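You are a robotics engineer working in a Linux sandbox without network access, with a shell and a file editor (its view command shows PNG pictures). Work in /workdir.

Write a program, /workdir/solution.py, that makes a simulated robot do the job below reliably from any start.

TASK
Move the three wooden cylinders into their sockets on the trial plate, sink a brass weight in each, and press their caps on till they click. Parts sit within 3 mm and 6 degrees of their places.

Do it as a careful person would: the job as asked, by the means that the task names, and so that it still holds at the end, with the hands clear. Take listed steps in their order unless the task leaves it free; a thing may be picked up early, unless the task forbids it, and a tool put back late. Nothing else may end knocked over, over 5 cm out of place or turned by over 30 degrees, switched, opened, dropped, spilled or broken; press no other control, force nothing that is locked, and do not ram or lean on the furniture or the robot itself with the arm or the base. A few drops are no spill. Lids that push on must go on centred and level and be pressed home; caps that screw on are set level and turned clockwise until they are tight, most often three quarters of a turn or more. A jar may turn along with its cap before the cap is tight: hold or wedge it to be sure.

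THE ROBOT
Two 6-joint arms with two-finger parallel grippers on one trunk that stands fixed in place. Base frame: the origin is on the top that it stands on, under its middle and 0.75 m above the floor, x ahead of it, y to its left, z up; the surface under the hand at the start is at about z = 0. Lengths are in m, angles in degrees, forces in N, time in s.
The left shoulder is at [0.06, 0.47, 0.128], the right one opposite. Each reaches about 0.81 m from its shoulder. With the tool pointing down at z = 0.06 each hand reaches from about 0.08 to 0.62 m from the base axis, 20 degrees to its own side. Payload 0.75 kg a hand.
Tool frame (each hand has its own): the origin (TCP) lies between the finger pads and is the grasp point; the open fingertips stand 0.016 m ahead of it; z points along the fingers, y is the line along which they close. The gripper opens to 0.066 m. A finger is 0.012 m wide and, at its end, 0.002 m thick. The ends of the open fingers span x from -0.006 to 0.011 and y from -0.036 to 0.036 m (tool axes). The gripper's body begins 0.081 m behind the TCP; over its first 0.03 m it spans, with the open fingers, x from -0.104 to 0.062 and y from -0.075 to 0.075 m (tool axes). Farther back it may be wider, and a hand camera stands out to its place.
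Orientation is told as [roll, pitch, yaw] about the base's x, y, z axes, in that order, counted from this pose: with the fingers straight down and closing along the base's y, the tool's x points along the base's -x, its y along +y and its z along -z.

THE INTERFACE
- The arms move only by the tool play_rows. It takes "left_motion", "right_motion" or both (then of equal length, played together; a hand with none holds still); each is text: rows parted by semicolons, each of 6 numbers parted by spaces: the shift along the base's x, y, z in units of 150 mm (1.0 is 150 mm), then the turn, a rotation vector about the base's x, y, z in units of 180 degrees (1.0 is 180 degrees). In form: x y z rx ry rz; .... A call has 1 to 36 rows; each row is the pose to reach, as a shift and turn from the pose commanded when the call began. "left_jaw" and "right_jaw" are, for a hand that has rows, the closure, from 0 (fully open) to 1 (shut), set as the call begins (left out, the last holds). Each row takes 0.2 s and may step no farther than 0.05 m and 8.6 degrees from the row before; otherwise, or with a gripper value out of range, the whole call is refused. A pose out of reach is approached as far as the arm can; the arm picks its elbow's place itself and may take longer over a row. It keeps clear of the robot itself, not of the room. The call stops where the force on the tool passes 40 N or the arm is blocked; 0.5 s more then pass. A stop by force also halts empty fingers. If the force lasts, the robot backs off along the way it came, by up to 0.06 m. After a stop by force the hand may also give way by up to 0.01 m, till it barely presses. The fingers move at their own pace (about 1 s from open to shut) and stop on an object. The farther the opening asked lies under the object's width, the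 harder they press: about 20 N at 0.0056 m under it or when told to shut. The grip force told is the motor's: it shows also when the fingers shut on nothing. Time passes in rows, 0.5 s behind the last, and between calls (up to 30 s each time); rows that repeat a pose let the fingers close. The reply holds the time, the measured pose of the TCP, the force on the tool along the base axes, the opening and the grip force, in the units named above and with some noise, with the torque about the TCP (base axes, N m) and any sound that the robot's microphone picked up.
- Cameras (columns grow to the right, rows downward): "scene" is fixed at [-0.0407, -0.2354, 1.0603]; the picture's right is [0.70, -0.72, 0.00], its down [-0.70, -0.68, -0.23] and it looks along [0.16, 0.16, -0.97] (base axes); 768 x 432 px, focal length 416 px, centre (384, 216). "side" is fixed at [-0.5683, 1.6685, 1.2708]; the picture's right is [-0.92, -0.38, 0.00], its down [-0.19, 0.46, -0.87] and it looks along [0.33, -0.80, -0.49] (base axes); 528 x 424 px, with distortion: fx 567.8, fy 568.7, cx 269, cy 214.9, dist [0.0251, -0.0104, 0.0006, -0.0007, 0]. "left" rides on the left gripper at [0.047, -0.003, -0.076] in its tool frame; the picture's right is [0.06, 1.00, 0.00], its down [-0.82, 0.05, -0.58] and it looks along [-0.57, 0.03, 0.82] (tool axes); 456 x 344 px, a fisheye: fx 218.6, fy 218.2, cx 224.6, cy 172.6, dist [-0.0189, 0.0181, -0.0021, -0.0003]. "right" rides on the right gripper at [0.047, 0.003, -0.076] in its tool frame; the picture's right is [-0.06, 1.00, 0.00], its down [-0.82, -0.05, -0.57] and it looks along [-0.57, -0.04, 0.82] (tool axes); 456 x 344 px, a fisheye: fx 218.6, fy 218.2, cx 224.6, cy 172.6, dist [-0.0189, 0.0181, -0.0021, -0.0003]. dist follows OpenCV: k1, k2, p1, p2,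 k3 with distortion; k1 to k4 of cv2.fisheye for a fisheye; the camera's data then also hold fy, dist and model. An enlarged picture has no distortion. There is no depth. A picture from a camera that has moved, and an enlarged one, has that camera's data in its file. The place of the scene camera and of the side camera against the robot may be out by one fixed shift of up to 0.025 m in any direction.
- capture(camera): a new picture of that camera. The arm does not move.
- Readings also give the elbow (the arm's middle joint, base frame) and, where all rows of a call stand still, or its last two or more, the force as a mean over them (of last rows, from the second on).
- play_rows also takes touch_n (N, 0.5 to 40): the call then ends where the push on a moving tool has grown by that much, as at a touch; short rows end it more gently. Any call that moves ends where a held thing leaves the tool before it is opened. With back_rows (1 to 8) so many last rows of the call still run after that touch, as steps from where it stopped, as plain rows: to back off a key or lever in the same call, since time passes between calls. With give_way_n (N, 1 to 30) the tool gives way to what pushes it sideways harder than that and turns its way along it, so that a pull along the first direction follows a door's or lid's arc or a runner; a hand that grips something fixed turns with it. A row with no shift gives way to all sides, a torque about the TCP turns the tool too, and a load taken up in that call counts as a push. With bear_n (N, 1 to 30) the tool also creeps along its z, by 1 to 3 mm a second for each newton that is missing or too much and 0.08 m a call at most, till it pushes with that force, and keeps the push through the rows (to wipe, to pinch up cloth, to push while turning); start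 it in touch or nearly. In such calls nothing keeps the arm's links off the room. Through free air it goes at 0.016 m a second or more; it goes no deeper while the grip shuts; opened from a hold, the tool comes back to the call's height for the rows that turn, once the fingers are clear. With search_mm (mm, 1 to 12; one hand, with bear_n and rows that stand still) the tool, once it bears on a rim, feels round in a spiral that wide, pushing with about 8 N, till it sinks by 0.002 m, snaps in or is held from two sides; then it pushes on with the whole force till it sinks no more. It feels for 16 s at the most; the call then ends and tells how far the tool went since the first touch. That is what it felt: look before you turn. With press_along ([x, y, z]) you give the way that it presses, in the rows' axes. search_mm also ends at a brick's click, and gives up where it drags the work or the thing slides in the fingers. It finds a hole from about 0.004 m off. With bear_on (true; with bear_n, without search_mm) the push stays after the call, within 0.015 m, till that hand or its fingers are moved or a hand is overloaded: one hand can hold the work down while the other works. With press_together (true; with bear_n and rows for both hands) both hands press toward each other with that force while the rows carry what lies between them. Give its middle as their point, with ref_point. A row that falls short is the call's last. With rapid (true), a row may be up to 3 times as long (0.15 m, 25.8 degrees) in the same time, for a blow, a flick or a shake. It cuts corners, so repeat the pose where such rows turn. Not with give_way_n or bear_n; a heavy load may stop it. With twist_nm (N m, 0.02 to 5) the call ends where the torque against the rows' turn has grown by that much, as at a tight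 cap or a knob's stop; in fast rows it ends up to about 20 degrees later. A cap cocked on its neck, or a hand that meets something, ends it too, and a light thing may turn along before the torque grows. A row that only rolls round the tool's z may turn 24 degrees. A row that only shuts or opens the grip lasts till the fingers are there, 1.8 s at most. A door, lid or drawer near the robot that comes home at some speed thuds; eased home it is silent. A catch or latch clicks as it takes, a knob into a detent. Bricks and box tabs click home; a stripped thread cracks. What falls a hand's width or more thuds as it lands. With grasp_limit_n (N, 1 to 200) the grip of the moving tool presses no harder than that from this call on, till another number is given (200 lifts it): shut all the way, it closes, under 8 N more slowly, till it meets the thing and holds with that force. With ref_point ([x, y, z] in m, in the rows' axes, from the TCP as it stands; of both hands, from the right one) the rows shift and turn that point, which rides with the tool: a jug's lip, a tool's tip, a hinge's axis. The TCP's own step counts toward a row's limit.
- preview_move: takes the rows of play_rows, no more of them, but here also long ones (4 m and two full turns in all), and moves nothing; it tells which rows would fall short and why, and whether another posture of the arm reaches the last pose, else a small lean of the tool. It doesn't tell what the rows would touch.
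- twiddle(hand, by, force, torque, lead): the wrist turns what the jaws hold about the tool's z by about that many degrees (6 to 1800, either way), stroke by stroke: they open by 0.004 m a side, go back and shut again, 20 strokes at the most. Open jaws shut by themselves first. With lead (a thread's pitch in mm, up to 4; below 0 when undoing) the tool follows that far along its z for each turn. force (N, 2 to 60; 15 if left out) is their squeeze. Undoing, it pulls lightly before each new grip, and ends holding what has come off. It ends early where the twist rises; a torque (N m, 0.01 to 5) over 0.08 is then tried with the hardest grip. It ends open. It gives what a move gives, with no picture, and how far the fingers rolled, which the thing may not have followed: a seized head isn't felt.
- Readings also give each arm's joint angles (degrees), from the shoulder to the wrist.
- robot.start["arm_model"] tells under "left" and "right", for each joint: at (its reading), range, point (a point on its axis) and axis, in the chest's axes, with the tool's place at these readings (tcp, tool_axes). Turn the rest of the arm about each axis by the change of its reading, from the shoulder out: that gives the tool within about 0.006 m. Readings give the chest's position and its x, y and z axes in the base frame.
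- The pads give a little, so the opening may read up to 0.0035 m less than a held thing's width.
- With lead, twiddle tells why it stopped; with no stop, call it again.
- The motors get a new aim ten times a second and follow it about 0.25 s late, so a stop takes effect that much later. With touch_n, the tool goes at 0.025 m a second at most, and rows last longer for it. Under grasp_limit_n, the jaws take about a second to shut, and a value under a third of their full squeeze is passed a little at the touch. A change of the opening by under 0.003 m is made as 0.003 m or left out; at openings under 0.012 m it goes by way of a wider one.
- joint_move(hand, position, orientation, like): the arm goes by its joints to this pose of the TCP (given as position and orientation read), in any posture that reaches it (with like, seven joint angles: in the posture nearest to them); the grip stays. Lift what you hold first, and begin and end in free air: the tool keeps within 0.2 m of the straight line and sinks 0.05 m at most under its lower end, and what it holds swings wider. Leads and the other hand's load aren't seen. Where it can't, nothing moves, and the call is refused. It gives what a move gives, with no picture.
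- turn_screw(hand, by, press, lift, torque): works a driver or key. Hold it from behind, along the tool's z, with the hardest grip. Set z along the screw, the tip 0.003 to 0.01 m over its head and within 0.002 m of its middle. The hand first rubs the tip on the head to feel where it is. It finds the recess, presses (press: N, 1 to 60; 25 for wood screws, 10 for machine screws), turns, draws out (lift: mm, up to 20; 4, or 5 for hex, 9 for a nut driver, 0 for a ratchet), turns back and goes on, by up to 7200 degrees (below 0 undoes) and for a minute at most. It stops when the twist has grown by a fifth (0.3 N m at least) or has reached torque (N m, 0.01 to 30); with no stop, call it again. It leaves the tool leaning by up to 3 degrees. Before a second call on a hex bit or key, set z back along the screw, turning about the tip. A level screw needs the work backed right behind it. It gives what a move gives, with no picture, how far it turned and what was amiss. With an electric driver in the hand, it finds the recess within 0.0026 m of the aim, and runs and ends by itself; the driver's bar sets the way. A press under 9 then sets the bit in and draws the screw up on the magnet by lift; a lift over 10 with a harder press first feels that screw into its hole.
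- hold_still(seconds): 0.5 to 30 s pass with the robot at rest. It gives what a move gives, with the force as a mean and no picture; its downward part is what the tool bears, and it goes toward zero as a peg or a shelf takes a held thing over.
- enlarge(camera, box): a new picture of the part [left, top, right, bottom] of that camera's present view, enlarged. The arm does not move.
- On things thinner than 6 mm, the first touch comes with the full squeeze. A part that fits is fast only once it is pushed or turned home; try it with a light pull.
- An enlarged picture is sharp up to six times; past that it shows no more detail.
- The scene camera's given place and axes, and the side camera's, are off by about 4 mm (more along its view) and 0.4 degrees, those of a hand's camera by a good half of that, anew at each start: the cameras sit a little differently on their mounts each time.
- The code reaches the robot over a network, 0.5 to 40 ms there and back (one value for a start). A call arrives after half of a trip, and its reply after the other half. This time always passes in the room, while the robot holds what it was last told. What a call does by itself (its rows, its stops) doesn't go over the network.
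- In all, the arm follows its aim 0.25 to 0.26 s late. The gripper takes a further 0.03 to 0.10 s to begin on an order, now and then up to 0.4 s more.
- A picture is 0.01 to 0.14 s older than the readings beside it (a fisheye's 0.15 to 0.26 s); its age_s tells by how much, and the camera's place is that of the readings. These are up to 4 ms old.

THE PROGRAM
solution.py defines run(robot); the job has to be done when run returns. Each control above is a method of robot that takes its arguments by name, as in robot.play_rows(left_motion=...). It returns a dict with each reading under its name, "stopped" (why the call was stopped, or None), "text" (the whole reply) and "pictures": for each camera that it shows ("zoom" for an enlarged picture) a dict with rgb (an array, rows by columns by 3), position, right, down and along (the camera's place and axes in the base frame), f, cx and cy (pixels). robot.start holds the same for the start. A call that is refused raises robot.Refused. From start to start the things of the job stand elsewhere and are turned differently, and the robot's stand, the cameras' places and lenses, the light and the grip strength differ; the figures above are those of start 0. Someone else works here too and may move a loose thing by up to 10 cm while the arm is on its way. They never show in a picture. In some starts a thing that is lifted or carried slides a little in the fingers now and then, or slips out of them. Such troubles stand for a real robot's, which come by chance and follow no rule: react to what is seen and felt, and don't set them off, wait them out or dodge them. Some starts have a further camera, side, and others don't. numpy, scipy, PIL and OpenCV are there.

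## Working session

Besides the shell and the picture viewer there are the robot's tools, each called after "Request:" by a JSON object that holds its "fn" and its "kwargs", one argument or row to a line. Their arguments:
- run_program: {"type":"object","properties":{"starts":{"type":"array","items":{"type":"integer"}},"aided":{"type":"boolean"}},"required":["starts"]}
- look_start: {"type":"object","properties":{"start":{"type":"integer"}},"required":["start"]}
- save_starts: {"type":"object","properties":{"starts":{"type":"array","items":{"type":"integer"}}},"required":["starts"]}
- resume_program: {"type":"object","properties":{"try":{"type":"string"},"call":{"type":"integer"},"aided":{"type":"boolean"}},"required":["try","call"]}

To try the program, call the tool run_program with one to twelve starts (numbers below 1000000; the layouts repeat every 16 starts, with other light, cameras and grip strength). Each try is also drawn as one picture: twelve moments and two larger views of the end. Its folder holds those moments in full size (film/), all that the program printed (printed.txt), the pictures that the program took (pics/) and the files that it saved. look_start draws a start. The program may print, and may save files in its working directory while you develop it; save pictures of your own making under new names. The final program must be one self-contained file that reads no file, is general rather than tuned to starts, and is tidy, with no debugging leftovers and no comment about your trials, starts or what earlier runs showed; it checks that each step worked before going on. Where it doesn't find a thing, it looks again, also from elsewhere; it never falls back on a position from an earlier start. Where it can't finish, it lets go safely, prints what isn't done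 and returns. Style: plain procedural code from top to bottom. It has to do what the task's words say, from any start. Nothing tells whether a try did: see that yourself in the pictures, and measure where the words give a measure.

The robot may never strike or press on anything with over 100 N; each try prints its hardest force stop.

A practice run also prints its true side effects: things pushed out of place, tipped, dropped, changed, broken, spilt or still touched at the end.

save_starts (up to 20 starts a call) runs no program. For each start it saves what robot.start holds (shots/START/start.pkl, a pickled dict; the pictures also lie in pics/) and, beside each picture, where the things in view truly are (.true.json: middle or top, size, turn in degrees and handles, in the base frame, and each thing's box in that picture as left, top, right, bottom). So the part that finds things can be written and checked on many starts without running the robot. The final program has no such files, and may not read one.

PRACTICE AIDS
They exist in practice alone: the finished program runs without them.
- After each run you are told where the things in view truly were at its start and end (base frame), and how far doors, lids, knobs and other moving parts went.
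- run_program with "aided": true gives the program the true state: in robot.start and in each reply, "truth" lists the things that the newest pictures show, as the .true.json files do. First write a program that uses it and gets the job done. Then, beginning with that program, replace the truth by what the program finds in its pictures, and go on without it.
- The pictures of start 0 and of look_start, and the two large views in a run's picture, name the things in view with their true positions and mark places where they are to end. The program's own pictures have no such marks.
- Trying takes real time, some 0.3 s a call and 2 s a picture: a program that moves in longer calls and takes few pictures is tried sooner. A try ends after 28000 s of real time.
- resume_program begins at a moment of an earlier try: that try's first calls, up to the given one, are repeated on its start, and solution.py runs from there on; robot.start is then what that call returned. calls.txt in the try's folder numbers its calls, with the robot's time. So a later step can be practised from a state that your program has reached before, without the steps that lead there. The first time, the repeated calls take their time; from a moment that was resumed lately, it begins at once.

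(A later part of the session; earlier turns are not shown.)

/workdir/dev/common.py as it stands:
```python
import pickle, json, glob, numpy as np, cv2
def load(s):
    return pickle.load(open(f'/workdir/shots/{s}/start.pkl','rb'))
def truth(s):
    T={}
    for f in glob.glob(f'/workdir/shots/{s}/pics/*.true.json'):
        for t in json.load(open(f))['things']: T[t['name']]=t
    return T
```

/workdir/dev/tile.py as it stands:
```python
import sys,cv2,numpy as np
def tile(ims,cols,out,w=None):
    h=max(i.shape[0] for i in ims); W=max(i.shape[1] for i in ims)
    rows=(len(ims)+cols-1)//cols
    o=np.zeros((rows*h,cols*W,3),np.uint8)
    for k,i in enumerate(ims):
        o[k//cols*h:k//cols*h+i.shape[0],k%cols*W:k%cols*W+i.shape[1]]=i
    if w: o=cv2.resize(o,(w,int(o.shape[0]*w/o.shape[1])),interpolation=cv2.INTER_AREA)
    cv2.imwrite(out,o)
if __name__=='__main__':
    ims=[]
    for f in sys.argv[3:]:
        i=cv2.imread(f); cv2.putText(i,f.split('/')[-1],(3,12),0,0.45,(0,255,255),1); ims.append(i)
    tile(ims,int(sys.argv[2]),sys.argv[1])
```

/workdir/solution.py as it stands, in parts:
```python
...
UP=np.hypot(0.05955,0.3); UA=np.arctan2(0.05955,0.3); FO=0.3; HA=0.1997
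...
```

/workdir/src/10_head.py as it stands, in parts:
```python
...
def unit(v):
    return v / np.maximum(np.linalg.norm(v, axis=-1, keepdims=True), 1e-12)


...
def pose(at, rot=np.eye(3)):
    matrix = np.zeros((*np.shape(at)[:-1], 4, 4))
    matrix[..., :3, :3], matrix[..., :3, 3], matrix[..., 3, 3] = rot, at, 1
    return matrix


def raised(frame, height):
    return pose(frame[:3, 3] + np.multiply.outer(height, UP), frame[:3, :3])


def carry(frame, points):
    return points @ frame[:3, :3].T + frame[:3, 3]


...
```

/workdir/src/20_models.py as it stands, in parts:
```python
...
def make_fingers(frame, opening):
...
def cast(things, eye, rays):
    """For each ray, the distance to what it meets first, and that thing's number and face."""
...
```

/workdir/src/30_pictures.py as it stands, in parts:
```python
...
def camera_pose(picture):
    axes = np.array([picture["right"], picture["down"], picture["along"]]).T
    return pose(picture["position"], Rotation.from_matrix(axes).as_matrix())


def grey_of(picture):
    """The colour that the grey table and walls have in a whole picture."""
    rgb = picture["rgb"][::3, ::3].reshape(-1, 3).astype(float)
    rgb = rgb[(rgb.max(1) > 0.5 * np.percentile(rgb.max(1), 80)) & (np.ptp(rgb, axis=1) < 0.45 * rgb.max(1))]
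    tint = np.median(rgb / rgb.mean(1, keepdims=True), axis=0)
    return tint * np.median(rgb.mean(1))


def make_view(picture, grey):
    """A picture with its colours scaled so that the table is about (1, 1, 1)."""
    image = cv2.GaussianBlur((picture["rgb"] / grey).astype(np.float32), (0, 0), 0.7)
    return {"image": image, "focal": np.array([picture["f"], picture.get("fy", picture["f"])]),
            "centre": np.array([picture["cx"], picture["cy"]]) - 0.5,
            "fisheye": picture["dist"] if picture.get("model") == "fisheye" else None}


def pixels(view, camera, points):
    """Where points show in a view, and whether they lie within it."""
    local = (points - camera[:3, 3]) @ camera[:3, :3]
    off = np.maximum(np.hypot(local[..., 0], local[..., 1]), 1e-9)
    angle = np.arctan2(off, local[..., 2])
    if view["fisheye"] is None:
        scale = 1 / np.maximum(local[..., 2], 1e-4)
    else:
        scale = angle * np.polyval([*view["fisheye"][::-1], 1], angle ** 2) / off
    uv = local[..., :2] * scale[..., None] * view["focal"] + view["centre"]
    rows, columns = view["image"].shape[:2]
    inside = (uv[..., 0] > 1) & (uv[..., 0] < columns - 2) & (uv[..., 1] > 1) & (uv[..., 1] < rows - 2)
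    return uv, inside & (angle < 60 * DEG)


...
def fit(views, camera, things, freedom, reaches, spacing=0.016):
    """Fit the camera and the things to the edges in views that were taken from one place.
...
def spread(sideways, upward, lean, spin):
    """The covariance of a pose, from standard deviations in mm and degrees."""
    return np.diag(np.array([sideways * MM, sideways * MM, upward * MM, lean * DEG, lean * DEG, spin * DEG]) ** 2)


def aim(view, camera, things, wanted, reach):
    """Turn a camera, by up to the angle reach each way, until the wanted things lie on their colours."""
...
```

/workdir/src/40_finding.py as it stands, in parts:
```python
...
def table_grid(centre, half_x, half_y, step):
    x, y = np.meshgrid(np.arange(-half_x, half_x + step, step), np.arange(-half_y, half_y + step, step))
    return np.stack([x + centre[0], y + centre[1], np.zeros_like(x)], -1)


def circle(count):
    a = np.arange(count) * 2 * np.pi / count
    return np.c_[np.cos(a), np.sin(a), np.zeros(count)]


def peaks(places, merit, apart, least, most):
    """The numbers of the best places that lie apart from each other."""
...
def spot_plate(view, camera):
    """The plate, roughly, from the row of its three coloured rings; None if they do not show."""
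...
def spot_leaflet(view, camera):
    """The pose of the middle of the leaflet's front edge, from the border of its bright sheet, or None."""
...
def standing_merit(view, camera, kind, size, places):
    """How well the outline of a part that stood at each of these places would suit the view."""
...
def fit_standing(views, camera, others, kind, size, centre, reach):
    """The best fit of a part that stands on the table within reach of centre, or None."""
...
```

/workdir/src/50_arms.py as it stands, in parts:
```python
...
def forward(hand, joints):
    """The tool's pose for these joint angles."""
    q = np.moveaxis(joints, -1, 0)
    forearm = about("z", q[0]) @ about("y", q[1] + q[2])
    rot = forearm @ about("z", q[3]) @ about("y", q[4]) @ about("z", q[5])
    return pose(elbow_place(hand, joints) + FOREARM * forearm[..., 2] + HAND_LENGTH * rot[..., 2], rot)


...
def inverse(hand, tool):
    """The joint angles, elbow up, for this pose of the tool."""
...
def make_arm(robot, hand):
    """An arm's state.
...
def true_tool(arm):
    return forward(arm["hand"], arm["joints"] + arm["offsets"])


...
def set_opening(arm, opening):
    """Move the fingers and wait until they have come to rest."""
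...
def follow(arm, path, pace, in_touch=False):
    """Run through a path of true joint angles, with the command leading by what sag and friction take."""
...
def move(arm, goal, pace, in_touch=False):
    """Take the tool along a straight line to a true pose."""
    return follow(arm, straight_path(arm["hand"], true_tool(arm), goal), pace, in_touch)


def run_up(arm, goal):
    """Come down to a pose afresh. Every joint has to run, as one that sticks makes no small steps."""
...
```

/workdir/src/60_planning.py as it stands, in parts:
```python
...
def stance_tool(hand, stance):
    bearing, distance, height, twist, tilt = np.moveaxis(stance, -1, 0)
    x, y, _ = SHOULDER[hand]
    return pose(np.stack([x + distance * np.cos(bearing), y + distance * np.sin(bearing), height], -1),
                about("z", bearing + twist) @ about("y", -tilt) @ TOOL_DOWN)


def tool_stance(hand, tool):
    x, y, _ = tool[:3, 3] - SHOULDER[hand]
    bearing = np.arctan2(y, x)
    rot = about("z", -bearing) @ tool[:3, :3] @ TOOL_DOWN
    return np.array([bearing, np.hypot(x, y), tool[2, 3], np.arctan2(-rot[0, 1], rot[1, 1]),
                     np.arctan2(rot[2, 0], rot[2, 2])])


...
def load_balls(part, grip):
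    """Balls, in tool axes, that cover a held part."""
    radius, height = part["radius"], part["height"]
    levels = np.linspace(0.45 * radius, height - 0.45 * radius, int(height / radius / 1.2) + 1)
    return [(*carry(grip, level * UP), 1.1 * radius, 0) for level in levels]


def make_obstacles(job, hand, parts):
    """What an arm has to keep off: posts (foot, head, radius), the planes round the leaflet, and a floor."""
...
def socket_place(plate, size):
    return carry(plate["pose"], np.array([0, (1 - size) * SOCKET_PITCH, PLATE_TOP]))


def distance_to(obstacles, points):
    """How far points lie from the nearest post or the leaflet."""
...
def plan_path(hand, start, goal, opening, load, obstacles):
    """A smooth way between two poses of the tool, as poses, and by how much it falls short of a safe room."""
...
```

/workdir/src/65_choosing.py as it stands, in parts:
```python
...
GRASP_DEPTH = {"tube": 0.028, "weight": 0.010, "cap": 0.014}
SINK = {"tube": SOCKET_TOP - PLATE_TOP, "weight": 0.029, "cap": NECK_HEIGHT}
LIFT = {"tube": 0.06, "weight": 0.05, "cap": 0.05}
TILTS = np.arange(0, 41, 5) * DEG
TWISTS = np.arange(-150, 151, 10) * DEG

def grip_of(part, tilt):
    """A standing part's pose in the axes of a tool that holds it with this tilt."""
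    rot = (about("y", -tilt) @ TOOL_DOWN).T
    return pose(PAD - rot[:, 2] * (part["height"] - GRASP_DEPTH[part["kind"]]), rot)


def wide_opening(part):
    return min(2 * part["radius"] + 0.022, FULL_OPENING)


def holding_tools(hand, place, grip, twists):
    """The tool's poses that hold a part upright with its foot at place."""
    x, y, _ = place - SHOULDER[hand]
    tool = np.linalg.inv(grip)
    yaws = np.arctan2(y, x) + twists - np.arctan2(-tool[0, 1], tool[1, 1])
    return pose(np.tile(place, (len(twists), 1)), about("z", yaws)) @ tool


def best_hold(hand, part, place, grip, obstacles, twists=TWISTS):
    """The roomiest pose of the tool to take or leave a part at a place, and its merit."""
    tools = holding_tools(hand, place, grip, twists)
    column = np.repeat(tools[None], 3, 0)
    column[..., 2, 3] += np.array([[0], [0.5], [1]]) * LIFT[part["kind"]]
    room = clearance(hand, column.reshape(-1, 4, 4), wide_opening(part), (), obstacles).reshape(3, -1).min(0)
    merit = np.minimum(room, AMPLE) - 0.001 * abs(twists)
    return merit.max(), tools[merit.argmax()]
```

```bash
cd /workdir && python - <<'EOF'
s=open('src/30_pictures.py').read()
s=s.replace('''    return {"image": image, "focal"''','''    return {"image": image, "grey": grey, "focal"''')
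s=s.replace('''def pixels(view''','''def take_view(robot, name):
    picture = robot.capture(camera=name)["pictures"][name]
    return dict(make_view(picture, grey_of(picture)), name=name)


def take_zoom(robot, view, camera, points):
    """An enlarged view of the place where these points show."""
    size = np.array(view["image"].shape[1::-1])
    uv = np.clip(pixels(view, camera, points)[0], 0, size)
    half = np.maximum(np.ptp(uv, axis=0) / 2, size / 12)
    middle = np.clip((uv.min(0) + uv.max(0)) / 2, half, size - half)
    box = [int(round(value)) for value in (*(middle - half), *(middle + half))]
    return make_view(robot.enlarge(camera=view["name"], box=box)["pictures"]["zoom"], view["grey"])


def pixels(view''',1)
open('src/30_pictures.py','w').write(s)
s=open('src/65_choosing.py').read()
s=s.replace('''"""The roomiest pose of the tool to take or leave a part at a place, and its merit."""''','''"""The merit and the twist of the roomiest way to take or leave a part at a place."""''').replace('return merit.max(), tools[merit.argmax()]','return merit.max(), twists[merit.argmax()]')
s+='''def holding_tool(hand, place, grip, twist):
    return holding_tools(hand, place, grip, np.array([twist]))[0]


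def find_part(job, kind, size):
    return next((part for part in job["parts"] if (part["kind"], part["size"]) == (kind, size)), None)


def host_of(job, part):
    """The thing that takes the part."""
    return job["plate"] if part["kind"] == "tube" else find_part(job, "tube", part["size"])


def seat_place(part, host):
    """Where the part's foot is when it is let go in or on its host."""
    if part["kind"] == "tube":
        return socket_place(host, part["size"])
    return carry(host["pose"], (host["height"] - SINK[part["kind"]]) * UP)


def bystanders(job, part, seated):
    """The parts that the hand has to keep off while it holds this one on the table or at its seat."""
    return [other for other in job["parts"]
            if other is not part and not (seated and other.get("placed") and other["size"] == part["size"])]


def hold_merits(job, hand, part, place, seated):
    """For each tilt, the merit of holding the part at a place."""
    obstacles = make_obstacles(job, hand, bystanders(job, part, seated))
    tilts = TILTS[TILTS <= STEEPEST_TILT[part["kind"]][part["size"]] * DEG + 1e-6]
    return np.array([best_hold(hand, part, place, grip_of(part, tilt), obstacles)[0] - 0.012 * abs(tilt - 10 * DEG)
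                     for tilt in tilts])


def choose_way(job, part):
    """The hand and tilt to carry a part with, and a free spot to leave it at if its seat is out of good reach."""
    taking = {hand: hold_merits(job, hand, part, part["pose"][:3, 3], False) for hand in HANDS}
    seating = {hand: hold_merits(job, hand, part, seat_place(part, host_of(job, part)), True) for hand in HANDS}
    ways = [(merit, hand, tilt, None) for hand in HANDS for tilt, merit in zip(TILTS, np.minimum(taking[hand], seating[hand]))]
    if max(way[0] for way in ways) < AMPLE - RELAY_COST:
        for spot, penalty in free_spots(job, part):
            there = {hand: hold_merits(job, hand, part, spot, False) for hand in HANDS}
            onward = max(np.minimum(there[hand], seating[hand]).max() for hand in HANDS)
            ways += [(0.8 * min(merit, onward) + 0.1 * (merit + onward) - RELAY_COST - penalty, hand, tilt, spot)
                     for hand in HANDS for tilt, merit in zip(TILTS, np.minimum(taking[hand], there[hand]))]
    merit, hand, tilt, spot = max(ways, key=lambda way: way[0])
    return merit, hand, tilt, spot


def free_spots(job, part):
    """Bare spots of the table round the plate, each with a penalty for lying close to things or out of the way."""
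    plate = job["plate"]["pose"]
    spots = table_grid((0.26, 0), 0.18, 0.3, 0.01).reshape(-1, 3)
    obstacles = make_obstacles(job, "left", bystanders(job, part, False))
    off_plate = (abs((spots - plate[:3, 3]) @ plate[:3, :2]) - (-PLATE_BACK, PLATE_HALF)).max(1)
    room = np.minimum(distance_to(obstacles, spots + 0.01 * UP), off_plate + 0.01) - part["radius"]
    merit = np.minimum(room, 0.06) - 0.05 * abs(spots[:, 1])
    return [(spots[n], 0.03 * (0.06 - merit[n])) for n in peaks(spots, np.where(room > 0.025, merit, -1), 0.05, 0, 30)]


'''
s=s.replace('TWISTS = np','STEEPEST_TILT = {"tube": (20, 25, 30), "weight": (30, 30, 30), "cap": (30, 30, 30)}\nRELAY_COST = 0.012\nTWISTS = np')
open('src/65_choosing.py','w').write(s)
EOF
cat > src/70_looking.py <<'EOF'
# ---------------------------------------------------------------- looking and mapping

PARKED = np.array([0.0, 0.22, 0.32, 0.0, 0.0])
LANDMARK = spread(2, 0.05, 0.02, 0.5)
IN_FINGERS = spread(3, 3, 2, 2)


def name_of(kind, size):
    return f"{SIZES[size]} {'cylinder' if kind == 'tube' else kind}"


def surround(place, radius, low, high):
    """Points round an upright cylinder."""
    return np.vstack([place + radius * circle(12) + z * UP for z in (low, high)])


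def travel(job, arm, goal, opening=None):
    """Take the tool to a true pose on a way that is clear of everything."""
    held = arm["held"]
    obstacles = make_obstacles(job, arm["hand"], [part for part in job["parts"] if part is not held])
    if sum(part["kind"] == "tube" for part in job["parts"]) < 3:
        obstacles["floor"] = max(HEIGHT["tube"]) + AMPLE
    load = load_balls(held, arm["grip"]) if held else ()
    tools, room = plan_path(arm["hand"], true_tool(arm), goal, arm["opening"], load, obstacles)
    note(f"travel {arm['hand']} to {goal[:3, 3].round(3)} room {room * 1e3:.0f}")  #DEV
    if room < 0:
        raise RuntimeError("there is no clear way for the arm")
    reply = follow(arm, inverse(arm["hand"], tools), BRISK)
    if reply["stopped"]:
        raise RuntimeError(f"the {arm['hand']} arm was stopped: {reply['stopped']}")


def park(job, arm):
    goal = stance_tool(arm["hand"], PARKED)
    if np.linalg.norm(gap(true_tool(arm), goal)[:3]) > AMPLE:
        travel(job, arm, goal)


def withdraw(arm):
    """Park an arm before anything is known: up, back along itself, and round."""
    start = tool_stance(arm["hand"], true_tool(arm))
    risen = np.array([start[0], start[1] - 0.04, max(start[2], 0.25), *start[3:]])
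    drawn = np.array([0.9 * start[0], 0.26, 0.31, *(0.7 * start[3:])])
    stances = np.vstack([np.linspace(a, b, 8) for a, b in ((start, risen), (risen, drawn), (drawn, PARKED))])
    follow(arm, inverse(arm["hand"], stance_tool(arm["hand"], stances)), BRISK)


def camera_slopes(arm):
    """How the pose of the hand's camera changes with each joint."""
    joints = arm["joints"] + arm["offsets"]
    cameras = forward(arm["hand"], joints + 1e-5 * np.eye(7, 6)) @ arm["mount"]
    return np.array([gap(cameras[6], camera) for camera in cameras[:6]]).T / 1e-5


def look(job, arm, detail=None, map_doubt=0.5):
    """Fit what the hand's camera shows, with an enlarged view of the points detail.

    This corrects the arm's offsets and the grip; the plate and each part get their fitted copy as "seen".
    Gives the views and the camera's pose.
    """
    tool, held = true_tool(arm), arm["held"]
    camera, slopes = tool @ arm["mount"], camera_slopes(arm)
    doubt = slopes @ arm["doubt"] @ slopes.T + spread(map_doubt, 0.5, 0.1, 0.1)
    views = [take_view(job["robot"], arm["hand"])]
    if detail is not None:
        views.append(take_zoom(job["robot"], views[0], camera, detail))
    things = []
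    for thing in (job["plate"], *job["parts"]):
        thing["seen"] = dict(thing, shown=0, support=0.0, seen=None)
        if thing is held:
            thing["seen"].update(pose=tool @ arm["grip"], in_hand=True)
        outline = surround(thing["seen"]["pose"][:3, 3], thing.get("radius", 0.1) + 0.02, 0, thing.get("height", 0))
        if pixels(views[0], camera, outline)[1].any():
            things.append(thing["seen"])
    freedom = {"camera": doubt, **{n: IN_FINGERS if thing.get("in_hand") else LANDMARK for n, thing in enumerate(things)}}
    standing = [n for n, thing in enumerate(things) if not thing.get("in_hand")]
    things.append(make_fingers(tool, arm["opening"]))
    reach = min(2 * np.sqrt(np.trace(doubt[3:, 3:]) + np.trace(doubt[:3, :3]) / 0.3 ** 2), 14 * DEG)
    if reach > 2 * DEG and standing:
        aimed = aim(views[0], camera, things, standing, reach)
        for thing in things:
            if thing.get("in_hand"):
                thing["pose"] = aimed @ np.linalg.inv(camera) @ thing["pose"]
        camera = aimed
    camera, doubt = fit(views, camera, things, freedom, (0.05, 0.03, 0.02, 0.012, 0.008))
    if sum(things[n]["support"] * things[n]["shown"] for n in standing) > 15:
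        arm["offsets"] = inverse(arm["hand"], camera @ np.linalg.inv(arm["mount"])) - arm["joints"]
        arm["doubt"] = np.linalg.solve(slopes, np.linalg.solve(slopes, doubt).T)
    if held and held["seen"]["support"] > 0.4:
        arm["grip"] = arm["mount"] @ np.linalg.inv(camera) @ held["seen"]["pose"]
    note_look(job, arm, views, camera, things, reach, tool)  #DEV
    return views, camera


def missing_parts(job):
    return [(kind, size) for kind in RADIUS for size in range(3) if not find_part(job, kind, size)]


def spot_parts(job, view, camera, blockers=()):
    """Add the missing parts that a view shows to the map; an enlarged view tells the size of each."""
    places = table_grid((0.27, 0), 0.42, 0.62, 0.003).reshape(-1, 3)
    plate = job["plate"]["pose"]
    off_plate = (abs((places - plate[:3, 3]) @ plate[:3, :2]) - (PLATE_FRONT, PLATE_HALF)).max(1)
    places = places[(off_plate > 0) & (distance_to(make_obstacles(job, "left", []), places + 0.02 * UP) > -0.01)]
    for kind in RADIUS:
        if all(missing[0] != kind for missing in missing_parts(job)):
            continue
        merits = np.array([standing_merit(view, camera, kind, size, places) for size in range(3)])
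        for n in peaks(places, merits.max(0), 0.025, 0.35, 10):
            others = [job["plate"], *(part for part in job["parts"] if not part.get("carried")), *blockers]
            height = HEIGHT[kind][merits[:, n].argmax()]
            ray = unit(places[n] + 0.7 * height * UP - camera[:3, 3])
            if cast(others, camera[:3, 3], ray[None])[2][0] == {"tube": "wood", "weight": "brass", "cap": "lid"}[kind] or any(
                    np.linalg.norm(part["pose"][:3, 3] - places[n]) < part["radius"] for part in job["parts"]):
                continue
            zoom = take_zoom(job["robot"], view, camera, surround(places[n], 0.045, 0, HEIGHT[kind][0]))
            fits = [fit_standing([zoom], camera, others, kind, size, places[n], 0.03) for size in range(3)]
            part = max((part for part in fits if part), key=lambda part: part["support"], default=None)
            note(f"spot {kind} {places[n, :2].round(3)} {merits[:, n].round(2)} {[f and round(f['support'], 2) for f in fits]}")  #DEV
            if part and part["support"] > 0.55 and not find_part(job, kind, part["size"]):
                job["parts"].append(part)
            if all(missing[0] != kind for missing in missing_parts(job)):
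                break


def map_table(job):
    """Find the plate, the leaflet and the parts with the scene camera."""
    robot = job["robot"]
    view, camera = take_view(robot, "scene"), camera_pose(robot.start["pictures"]["scene"])
    plate = spot_plate(view, camera)
    if plate is None:
        raise RuntimeError("the trial plate is not in sight")
    zoom = take_zoom(robot, view, camera, carry(plate["pose"], 1.15 * plate["solids"][0]["corners"]))
    camera, _ = fit([zoom], camera, [plate], {"camera": spread(0.01, 15, 0.01, 0.01), 0: spread(20, 0.01, 0.01, 5)},
                    (0.012, 0.008, 0.005, 0.003, 0.002), 0.005)
    leaflet = spot_leaflet(view, camera)
    note(f"plate {plate['pose'][:3, 3].round(3)} {plate['support']:.2f} leaflet {None if leaflet is None else leaflet[:3, 3].round(3)}")  #DEV
    if leaflet is None:
        leaflet = plate["pose"] @ pose((0.13, 0, 0))
    job.update(plate=plate, leaflet=leaflet, scene=camera, parts=[])
    spot_parts(job, view, camera)


def get_bearings(job, arm, shift_map):
    """Look at the plate from above, to learn the arm's offsets and how its camera sits toward the fingers."""
    hand = arm["hand"]
    stance = tool_stance(hand, pose(job["plate"]["pose"][:3, 3]))
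    travel(job, arm, stance_tool(hand, np.array([stance[0], stance[1] - 0.16, 0.26, 0, 0])))
    views, camera = look(job, arm, map_doubt=15 if shift_map else 5)
    look(job, arm, map_doubt=3)
    fingers = make_fingers(camera @ np.linalg.inv(arm["mount"]), arm["opening"])
    fit(views, camera, [fingers], {0: spread(3, 3, 0.15, 0.15)}, (0.08, 0.05, 0.03, 0.015, 0.01))
    note(f"fingers {fingers['support']:.2f} {fingers['shown']} {(gap(arm['mount'], np.linalg.inv(fingers['pose']) @ camera) * 1e3).round(1)}")  #DEV
    if fingers["support"] > 0.4:
        arm["mount"] = np.linalg.inv(fingers["pose"]) @ camera
    tool = camera @ np.linalg.inv(arm["mount"])
    if shift_map:
        shift = pose(gap(tool, forward(hand, arm["joints"]))[:3] * [1, 1, 0])
        note(f"shift {shift[:3, 3].round(4)}")  #DEV
        for thing in (job["plate"], *job["parts"]):
            thing["pose"] = shift @ thing["pose"]
        job.update(leaflet=shift @ job["leaflet"], scene=shift @ job["scene"])
        tool = shift @ tool
    arm["offsets"] = inverse(hand, tool) - arm["joints"]
    spot_parts(job, views[0], tool @ arm["mount"], [make_fingers(tool, arm["opening"])])
    if missing_parts(job):
        spot_parts(job, take_view(job["robot"], "scene"), job["scene"])


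EOF
cat > src/80_job.py <<'EOF'
# ---------------------------------------------------------------- handling the parts

HOVER = 0.004


def pick_up(job, arm, part, tilt):
    hand, kind = arm["hand"], part["kind"]
    grip = grip_of(part, tilt)
    _, twist = best_hold(hand, part, part["pose"][:3, 3], grip, make_obstacles(job, hand, bystanders(job, part, False)))
    set_opening(arm, wide_opening(part))
    travel(job, arm, raised(holding_tool(hand, part["pose"][:3, 3], grip, twist), LIFT[kind]))
    for attempt in range(6):
        look(job, arm)
        if part["seen"]["support"] < 0.4:
            raise RuntimeError("part not seen")
        part["pose"] = part["seen"]["pose"]
        goal = holding_tool(hand, part["pose"][:3, 3], grip, twist)
        off = gap(true_tool(arm), goal)
        note(f"  pick off {(off[:3] * 1e3).round(1)} {(off[3:] / DEG).round(1)}")  #DEV
        if attempt and np.hypot(*off[:2]) < 1.5 * MM:
            break
        run_up(arm, raised(goal, GRASP_DEPTH[kind] + 0.018))
    move(arm, raised(true_tool(arm), off[2]), CALM)
    look(job, arm)
    off = gap(true_tool(arm), holding_tool(hand, part["seen"]["pose"][:3, 3], grip, twist))
    note(f"  grasp off {(off[:3] * 1e3).round(1)} {(off[3:] / DEG).round(1)}")  #DEV
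    grip = np.linalg.inv(true_tool(arm)) @ part["seen"]["pose"]
    set_opening(arm, 0)
    note(f"  opening {arm['opening']} for {2 * part['radius']}")  #DEV
    if abs(arm["opening"] - 2 * part["radius"]) > 0.006:
        raise RuntimeError("grasp failed")
    arm.update(held=part, grip=grip)
    move(arm, raised(true_tool(arm), LIFT[kind]), CALM)
    look(job, arm)


def set_down(job, arm, spot):
    hand, part = arm["hand"], arm["held"]
    kind, host = part["kind"], host_of(job, part)
    seated = spot is None
    place, sink = (seat_place(part, host), SINK[kind]) if seated else (spot, 0.0)
    _, twist = best_hold(hand, part, place, arm["grip"], make_obstacles(job, hand, bystanders(job, part, seated)))
    travel(job, arm, raised(holding_tool(hand, place, arm["grip"], twist), LIFT[kind]))
    for attempt in range(9):
        look(job, arm, surround(place + sink * UP, part["radius"] + 0.014, -0.015, 0.035) if attempt and seated else None)
        if seated:
            place = seat_place(part, host["seen"])
        held = true_tool(arm) @ arm["grip"]
        off, lean = place - held[:3, 3], np.arccos(min(held[2, 2], 1))
        note(f"  place off {(off * 1e3).round(1)} lean {lean / DEG:.1f}")  #DEV
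        if attempt and np.hypot(*off[:2]) < (0.7 * MM if seated else 5 * MM) and lean < 1 * DEG:
            break
        run_up(arm, raised(holding_tool(hand, place, arm["grip"], twist), sink + HOVER))
    top = true_tool(arm)
    for depth in (off[2] + sink - 0.003, off[2] - (0 if kind == "weight" else 0.002)):
        reply = move(arm, raised(top, depth), GENTLE, True)
        note(f"  down {depth * 1e3:.1f}: {(gap(top, true_tool(arm))[:3] * 1e3).round(1)} F {reply[hand + '_contact_force']}")  #DEV
    look(job, arm, surround(place + sink * UP, part["radius"] + 0.014, -0.015, 0.035))
    note(f"  seated off {((seat_place(part, host['seen']) if seated else place) - part['seen']['pose'][:3, 3]).round(4) * 1e3}")  #DEV
    if kind == "cap" and seated:
        rest = arm["command"]
        for push in (0.005, 0.01, 0.015, 0.02):
            reply = play(arm, [raised(rest, -push)] * 2)
            note(f"  push {push}: {(gap(top, true_tool(arm))[:3] * 1e3).round(1)} F {reply[hand + '_contact_force']}")  #DEV
            if "click" in reply["text"] or reply["stopped"]:
                break
        look(job, arm, surround(place + sink * UP, part["radius"] + 0.014, -0.015, 0.035))
        move(arm, true_tool(arm), GENTLE, True)
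    set_opening(arm, wide_opening(part))
    arm.update(held=None, grip=None)
    part.update(pose=pose(place if not seated else seat_place(part, host)), placed=seated)
    if kind == "weight" and seated:
        part["pose"] = raised(part["pose"], SINK[kind] - BORE_DEPTH)
    move(arm, raised(true_tool(arm), LIFT[kind]), CALM)
    look(job, arm, surround(part["pose"][:3, 3] + part["height"] * UP, 0.04, -0.04, 0.01))


def run(robot):
    job = {"robot": robot, "arms": {hand: make_arm(robot, hand) for hand in HANDS}}
    for arm in job["arms"].values():
        withdraw(arm)
    map_table(job)
    for arm in job["arms"].values():
        get_bearings(job, arm, arm["hand"] == HANDS[0])
        park(job, arm)
    note_map(job)  #DEV
    for kind in RADIUS:
        for size in (2, 1, 0):
            part = find_part(job, kind, size)
            while not part.get("placed"):
                merit, hand, tilt, spot = choose_way(job, part)
                note(f"== {name_of(kind, size)} {hand} tilt {tilt / DEG:.0f} merit {merit * 1e3:.0f} spot {spot}")  #DEV
                park(job, job["arms"][HANDS[hand == "left"]])
                pick_up(job, job["arms"][hand], part, tilt)
                set_down(job, job["arms"][hand], spot)
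    for arm in job["arms"].values():
        park(job, arm)
EOF
cat > dev/wrap.py <<'EOF'


# ================================================================ development wrapper
import pickle, time, traceback, types, copy
LOG, NOTES, SNAPS, CLOCK = [], [], [], [0.0]
KN={'tall wooden cylinder':('tube',0),'medium wooden cylinder':('tube',1),'short wooden cylinder':('tube',2),'large brass weight':('weight',0),'medium brass weight':('weight',1),'small brass weight':('weight',2),'large cylinder cap':('cap',0),'medium cylinder cap':('cap',1),'small cylinder cap':('cap',2)}
np.set_printoptions(suppress=True, linewidth=200, legacy='1.25')
TRUTH = {}

def note(text):
    NOTES.append(f"[{len(LOG) - 1} {CLOCK[0]:.0f}s] {text}")

def note_look(job, arm, views, camera, things, reach, tool):
    g = gap(tool, true_tool(arm))
    text = f"   look {reach / DEG:.0f} d {(g[:3] * 1e3).round(1)} {(g[3:] / DEG).round(1)} " + " ".join(
        f"{t['kind'][0]}{t.get('size', '')}:{t['support']:.2f}/{t['shown']}" for t in things if t.get('shown', 0) > 0)
    if arm["held"]:
        p, G = arm["held"], arm["grip"]
        text += f" grip {(carry(G, (p['height'] - GRASP_DEPTH[p['kind']]) * UP) * 1e3).round(1)} {(np.arcsin(G[:2, 2]) / DEG).round(1)}"
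    note(text)
    SNAPS.append(("fitted", len(LOG) - len(views), len(views), camera, [dict(t, seen=None) for t in things]))

def note_map(job):
    note("map " + " ".join(f"{p['kind'][0]}{p['size']}{((p['pose'][:2, 3] - (TRUTH[p['kind'], p['size']]['centre'][:2] if (p['kind'], p['size']) in TRUTH else 0)) * 1e3).round()}" for p in job["parts"]) + f" missing {missing_parts(job)}")

def _log(name, k, r):
    r2 = dict(r)
    r2["pictures"] = {c: dict(p, rgb=cv2.imencode(".png", p["rgb"])[1]) for c, p in r.get("pictures", {}).items()}
    LOG.append((name, k, r2))
    CLOCK[0] = r.get("time", CLOCK[0])
    for t in r.get("truth", []):
        TRUTH[KN.get(t["name"], t["name"])] = t
    if r.get("stopped"):
        note(f"STOPPED {r['stopped']}")
    extra = [l for l in r["text"].split("\n") if not l.startswith(("time", "left", "right", "chest", "taken", "stopped"))]
    if extra and name not in ("capture", "enlarge"):
        note("TEXT " + " | ".join(extra)[:300])

def _snap(f):
    def g(job, *a, **k):
        SNAPS.append((f.__name__, len(LOG), copy.deepcopy((job, a, k), {id(job["robot"]): None})))
        return f(job, *a, **k)
    return g

for _n in ("look", "spot_parts", "travel", "choose_way"):
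    globals()[_n] = _snap(globals()[_n])

_play = play
def play(arm, commands, *a, **k):
    r = _play(arm, commands, *a, **k)
    SNAPS.append(("play", len(LOG) - 1, arm["hand"], inverse(arm["hand"], np.array(commands)), arm["joints"], arm["sense"], arm["sag"], arm["offsets"], arm["held"] and (arm["held"]["kind"], arm["held"]["size"])))
    return r

_run = run
def run(robot):
    def method(name):
        def f(**k):
            r = getattr(robot, name)(**k)
            _log(name, k, r)
            return r
        return f
    proxy = types.SimpleNamespace(start=robot.start, Refused=robot.Refused, **{n: method(n) for n in ("play_rows", "capture", "enlarge", "hold_still", "preview_move", "joint_move")})
    _log("start", {}, robot.start)
    t0, c0 = time.time(), time.process_time()
    try:
        _run(proxy)
    except Exception:
        note(traceback.format_exc())
        print(traceback.format_exc()[-300:])
    note(f"END real {time.time() - t0:.0f} cpu {time.process_time() - c0:.0f}")
    print(NOTES[-1])
    open("notes.txt", "w").write("\n".join(NOTES) + "\n")
    pickle.dump(SNAPS, open("snaps.pkl", "wb"))
    for i in range(0, len(LOG), 100):
        pickle.dump(LOG[i:i + 100], open(f"log{i // 100:02d}.pkl", "wb"))
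EOF
cat > build.sh <<'EOF'
#!/bin/bash
# ./build.sh dev|final
cd /workdir
if [ "$1" = final ]; then cat src/*.py | grep -v '#DEV$' > solution.py; else cat src/*.py dev/wrap.py $2 > solution.py; fi
python -c "import ast;ast.parse(open('solution.py').read())" && wc -l solution.py
EOF
chmod +x build.sh; ./build.sh dev
cat >> dev/lib.py <<'EOF'
def note(t): print(t)
def note_look(job,arm,views,camera,things,reach,tool):
    global LAST; LAST=(views,camera,things)
    g=gap(tool,true_tool(arm)); print(f"   look {reach/DEG:.0f} d {(g[:3]*1e3).round(1)} {(g[3:]/DEG).round(1)} "+" ".join(f"{t['kind'][0]}{t.get('size','')}:{t['support']:.2f}/{t['shown']}" for t in things if t.get('shown',0)>0))
def note_map(job): pass
EOF
cat > dev/t5.py <<'EOF'
from lib import *
J=pickle.load(open('/workdir/tmp/layouts.pkl','rb'))
for s in map(int,sys.argv[1:]):
    job=J[s];cur={h:stance_tool(h,PARKED) for h in HANDS};o=f'{s}: ';t0=time.time()
    def go(h,goal,op,load=(),held=None):
        global o
        tools,room=plan_path(h,cur[h],goal,op,load,make_obstacles(job,h,[p for p in job['parts'] if p is not held]));cur[h]=goal
        if room<0.012: o+=f'!{room*1e3:.0f}'
    for kind in RADIUS:
        for size in (2,1,0):
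            p=find_part(job,kind,size)
            for k in range(3):
                m,h,t,spot=choose_way(job,p);o+=f' {kind[0]}{size}{h[0]}{t/DEG:.0f}:{m*1e3:.0f}'+('' if spot is None else '>%d,%d'%tuple(spot[:2]*100))
                oh=HANDS[h=='left']
                if not np.allclose(cur[oh],stance_tool(oh,PARKED)): go(oh,stance_tool(oh,PARKED),.05)
                g=grip_of(p,t);tw=best_hold(h,p,p['pose'][:3,3],g,make_obstacles(job,h,bystanders(job,p,False)))[1]
                go(h,raised(holding_tool(h,p['pose'][:3,3],g,tw),LIFT[kind]),wide_opening(p))
                pl=seat_place(p,host_of(job,p)) if spot is None else spot
                tw=best_hold(h,p,pl,g,make_obstacles(job,h,bystanders(job,p,spot is None)))[1]
                go(h,raised(holding_tool(h,pl,g,tw),LIFT[kind]),2*p['radius'],load_balls(p,g),p)
                p['pose']=pose(pl-UP*(0.023 if kind=='weight' and spot is None else 0));p['placed']=spot is None
                if p['placed']:break
    print(o,f'| {time.time()-t0:.0f}s',flush=True)
EOF
cd dev && export OMP_NUM_THREADS=1 OPENBLAS_NUM_THREADS=1 && (python t5.py 0 1 2 3 4 5 6 7 > ../tmp/a.txt 2>&1 & python t5.py 8 9 10 11 12 13 14 15 > ../tmp/b.txt 2>&1; wait; cat ../tmp/a.txt ../tmp/b.txt)
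```

```text
1272 solution.py
0:  t2l25:25 t1l10:30 t0r20:5!7 w2r10:30!7 w1r10:29 w0l5:27!11 c2r10:30 c1l10:17 c0r30:25 | 4s
1:  t2l25:27 t1l10:30 t0r10:17>11,-1 t0l10:30 w2r10:30 w1r10:29 w0l30:7!11 c2r10:29 c1l10:30 c0r30:25 | 5s
2:  t2l20:27 t1l10:30 t0r20:4>15,9 t0l10:30 w2r10:30 w1r15:16 w0l10:30!11 c2r10:30 c1l10:30 c0l10:29 | 5s
3:  t2l10:18>14,0 t2r10:30 t1r10:30 t0r10:18>14,0 t0l10:30 w2r10:24 w1r10:30 w0l10:30!11 c2r10:30 c1l20:28 c0r10:18>18,-2 c0l10:30 | 6s
4:  t2l10:14>13,-2 t2r20:25 t1l10:30 t0r10:17>13,-4 t0l15:29 w2r10:30 w1r10:29 w0l10:30!11 c2r10:30 c1r10:29 c0l25:-3!2!4 | 6s
5:  t2l10:18>11,7 t2r10:30 t1r10:30 t0r20:28 w2r10:29 w1r10:30 w0l15:29!11 c2r25:19 c1r30:11 c0r25:27 | 4s
6:  t2r20:28 t1l15:29 t0l10:30 w2r10:30 w1r10:30 w0l30:24!11 c2r10:30 c1l20:28 c0r10:18>18,-2 c0l10:30 | 4s
7:  t2l10:17>18,-4 t2r10:30 t1l15:29 t0r10:16>18,-5 t0l20:28 w2r10:29 w1r10:30 w0l10:29!11 c2r10:30 c1r25:19 c0r10:18>18,-2 c0l10:30 | 6s
8:  t2l20:27 t1l10:30 t0r20:16>13,4 t0l10:30 w2r10:30 w1r20:28 w0l10:30!11 c2r10:29 c1l25:16 c0r10:18>10,-9 c0l10:30 | 6s
9:  t2l10:18>14,0 t2r10:30 t1l25:19 t0r20:28 w2r15:25 w1r10:30 w0l15:29!11 c2r10:30 c1l10:18>18,-2 c1r10:30 c0r25:12 | 6s
10:  t2l20:28 t1l10:30 t0r10:18>13,4 t0l10:30 w2r10:30 w1r20:28 w0l10:30!11 c2r10:30 c1l10:30 c0r0:11>13,5 c0l10:30 | 5s
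11:  t2l20:16>8,-10 t2r10:28 t1l25:27 t0r15:29 w2r10:30 w1r20:28 w0l10:29!11 c2r10:30 c1r25:26 c0r20:28 | 4s
12:  t2r10:28 t1l15:29 t0r10:18>14,0 t0l10:30 w2r10:30 w1r20:27 w0l5:29!11 c2r5:28 c1l20:28 c0l30:26 | 4s
13:  t2l10:18>14,0 t2r10:30 t1l15:29 t0r10:18>14,1 t0l10:30 w2r10:30 w1r15:6 w0l10:30!11 c2r10:30 c1r10:28 c0r10:17>18,-2 c0l10:30 | 6s
14:  t2l25:27 t1l10:30 t0r10:16>10,-6 t0l15:29 w2r10:30 w1r10:30 w0l10:30!11 c2r10:30 c1l10:26 c0r0:4>8,-11 c0l15:29 | 5s
15:  t2l30:25 t1r10:30 t0r20:28 w2r10:29 w1r10:29 w0l10:29!11 c2r10:29 c1l10:30 c0r25:27 | 4s
```

Request:
{"fn": "run_program", "kwargs": {
  "starts": [6,12,15],
  "aided": true
}}

```text
start 6: the program ran to its end; ended at 190 s after 186 calls; force stops 0; side effects: none; picture: runs/007_start6/film.png
truly, at the start (base frame, m): tall wooden cylinder middle [0.132, -0.021, 0.09], turned -130.0 degrees; large brass weight middle [0.418, 0.042, 0.026], turned 149.0 degrees; medium wooden cylinder middle [0.405, 0.167, 0.075], turned 179.0 degrees; medium brass weight middle [0.158, -0.306, 0.026], turned -130.0 degrees; short wooden cylinder middle [0.068, 0.121, 0.06], turned 158.0 degrees; small brass weight middle [0.337, -0.218, 0.026], turned -109.0 degrees; large cylinder cap middle [0.438, -0.171, 0.016], turned -25.0 degrees; medium cylinder cap middle [0.287, 0.341, 0.016], turned -135.0 degrees; small cylinder cap middle [0.342, -0.482, 0.016], turned -36.0 degrees; leaflet middle [0.6, -0.005, 0.133], turned -91.0 degrees
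truly, at the end (base frame, m): tall wooden cylinder middle [0.314, 0.075, 0.098], turned -105.0 degrees; large brass weight middle [0.418, 0.042, 0.026], turned 149.0 degrees; medium wooden cylinder middle [0.315, -0.019, 0.083], turned 159.0 degrees; medium brass weight middle [0.158, -0.306, 0.026], turned -130.0 degrees; short wooden cylinder middle [0.316, -0.116, 0.068], turned 123.0 degrees; small brass weight middle [0.334, -0.218, 0.026], turned -116.0 degrees; large cylinder cap middle [0.438, -0.171, 0.016], turned -25.0 degrees; medium cylinder cap middle [0.287, 0.341, 0.016], turned -135.0 degrees; small cylinder cap middle [0.342, -0.482, 0.016], turned -36.0 degrees
, **k)
  File "solution.py", line 961, in travel
    raise RuntimeError(f"the {arm['hand']} arm was stopped: {reply['stopped']}")
RuntimeError: the right arm was stopped: stopped in row 10 (right hand): the arm was blocked (upper arm on something outside); the commanded pose is now the measured one

[186 190s] END real 245 cpu 10

start 12: the program ran to its end; ended at 188 s after 175 calls; force stops 0; side effects: none; picture: runs/007_start12/film.png
truly, at the start (base frame, m): tall wooden cylinder middle [0.226, -0.105, 0.09], turned 111.0 degrees; large brass weight middle [0.435, 0.08, 0.026], turned 58.0 degrees; medium wooden cylinder middle [0.21, 0.187, 0.075], turned 59.0 degrees; medium brass weight middle [0.418, -0.118, 0.026], turned 65.0 degrees; short wooden cylinder middle [0.196, 0.006, 0.06], turned 68.0 degrees; small brass weight middle [0.405, -0.258, 0.026], turned 144.0 degrees; large cylinder cap middle [0.061, -0.171, 0.016], turned -91.0 degrees; medium cylinder cap middle [0.361, 0.255, 0.016], turned -50.0 degrees; small cylinder cap middle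 [0.421, -0.046, 0.016], turned 41.0 degrees; leaflet middle [0.614, -0.045, 0.133], turned -91.0 degrees
truly, at the end (base frame, m): tall wooden cylinder middle [0.316, 0.076, 0.098], turned 151.0 degrees; large brass weight middle [0.435, 0.08, 0.026], turned 58.0 degrees; medium wooden cylinder middle [0.314, -0.02, 0.083], turned 59.0 degrees; medium brass weight middle [0.418, -0.118, 0.026], turned 65.0 degrees; short wooden cylinder middle [0.314, -0.115, 0.068], turned -120.0 degrees; small brass weight middle [0.405, -0.258, 0.026], turned 144.0 degrees; large cylinder cap middle [0.061, -0.171, 0.016], turned -91.0 degrees; medium cylinder cap middle [0.361, 0.255, 0.016], turned -50.0 degrees; small cylinder cap middle [0.421, -0.046, 0.016], turned 41.0 degrees; leaflet middle [0.614, -0.045, 0.133], turned -91.0 degrees; sticky notes middle [0.645, -0.52, 0.005], turned -102.0 degrees
, line 1263, in run
    _run(proxy)
    ~~~~^^^^^^^
  File "solution.py", line 1194, in run
    pick_up(job, job["arms"][hand], part, tilt)
    ~~~~~~~^^^^^^^^^^^^^^^^^^^^^^^^^^^^^^^^^^^^
  File "solution.py", line 1115, in pick_up
    raise RuntimeError("part not seen")
RuntimeError: part not seen

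[175 188s] END real 259 cpu 12

start 15: the program ran to its end; ended at 124 s after 124 calls; force stops 0; side effects: none; picture: runs/007_start15/film.png
truly, at the start (base frame, m): tall wooden cylinder middle [0.191, -0.326, 0.09], turned -75.0 degrees; large brass weight middle [0.24, 0.026, 0.026], turned 24.0 degrees; medium wooden cylinder middle [0.2, -0.091, 0.075], turned -47.0 degrees; medium brass weight middle [0.226, -0.444, 0.026], turned -161.0 degrees; short wooden cylinder middle [0.169, 0.264, 0.06], turned 102.0 degrees; small brass weight middle [0.28, -0.296, 0.026], turned 148.0 degrees; large cylinder cap middle [0.161, -0.238, 0.016], turned 174.0 degrees; medium cylinder cap middle [0.08, 0.249, 0.016], turned -120.0 degrees; small cylinder cap middle [0.082, -0.259, 0.016], turned -51.0 degrees; notebook middle [0.405, 0.48, 0.007], turned -84.0 degrees; oil can middle [0.445, 0.72, 0.093], turned -75.0 degrees; leaflet middle [0.39, -0.011, 0.133], turned -94.0 degrees; sticky notes middle [0.445, -0.52, 0.005], turned -102.0 degrees
truly, at the end (base frame, m): tall wooden cylinder middle [0.191, -0.326, 0.09], turned -75.0 degrees; large brass weight middle [0.24, 0.026, 0.026], turned 24.0 degrees; medium wooden cylinder middle [0.115, -0.02, 0.083], turned -14.0 degrees; medium brass weight middle [0.226, -0.444, 0.026], turned -161.0 degrees; short wooden cylinder middle [0.116, -0.114, 0.068], turned 149.0 degrees; small brass weight middle [0.28, -0.296, 0.026], turned 148.0 degrees; large cylinder cap middle [0.161, -0.238, 0.016], turned 174.0 degrees; medium cylinder cap middle [0.08, 0.249, 0.016], turned -120.0 degrees; small cylinder cap middle [0.082, -0.259, 0.016], turned -51.0 degrees; notebook middle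 [0.405, 0.48, 0.007], turned -84.0 degrees; sticky notes middle [0.445, -0.52, 0.005], turned -102.0 degrees; leaflet middle [0.39, -0.011, 0.133], turned -94.0 degrees; oil can middle [0.445, 0.72, 0.093], turned -75.0 degrees
, **k)
  File "solution.py", line 961, in travel
    raise RuntimeError(f"the {arm['hand']} arm was stopped: {reply['stopped']}")
RuntimeError: the right arm was stopped: stopped in row 21 (right hand): the arm was blocked (upper arm on something outside); the commanded pose is now the measured one

[124 124s] END real 180 cpu 7
```

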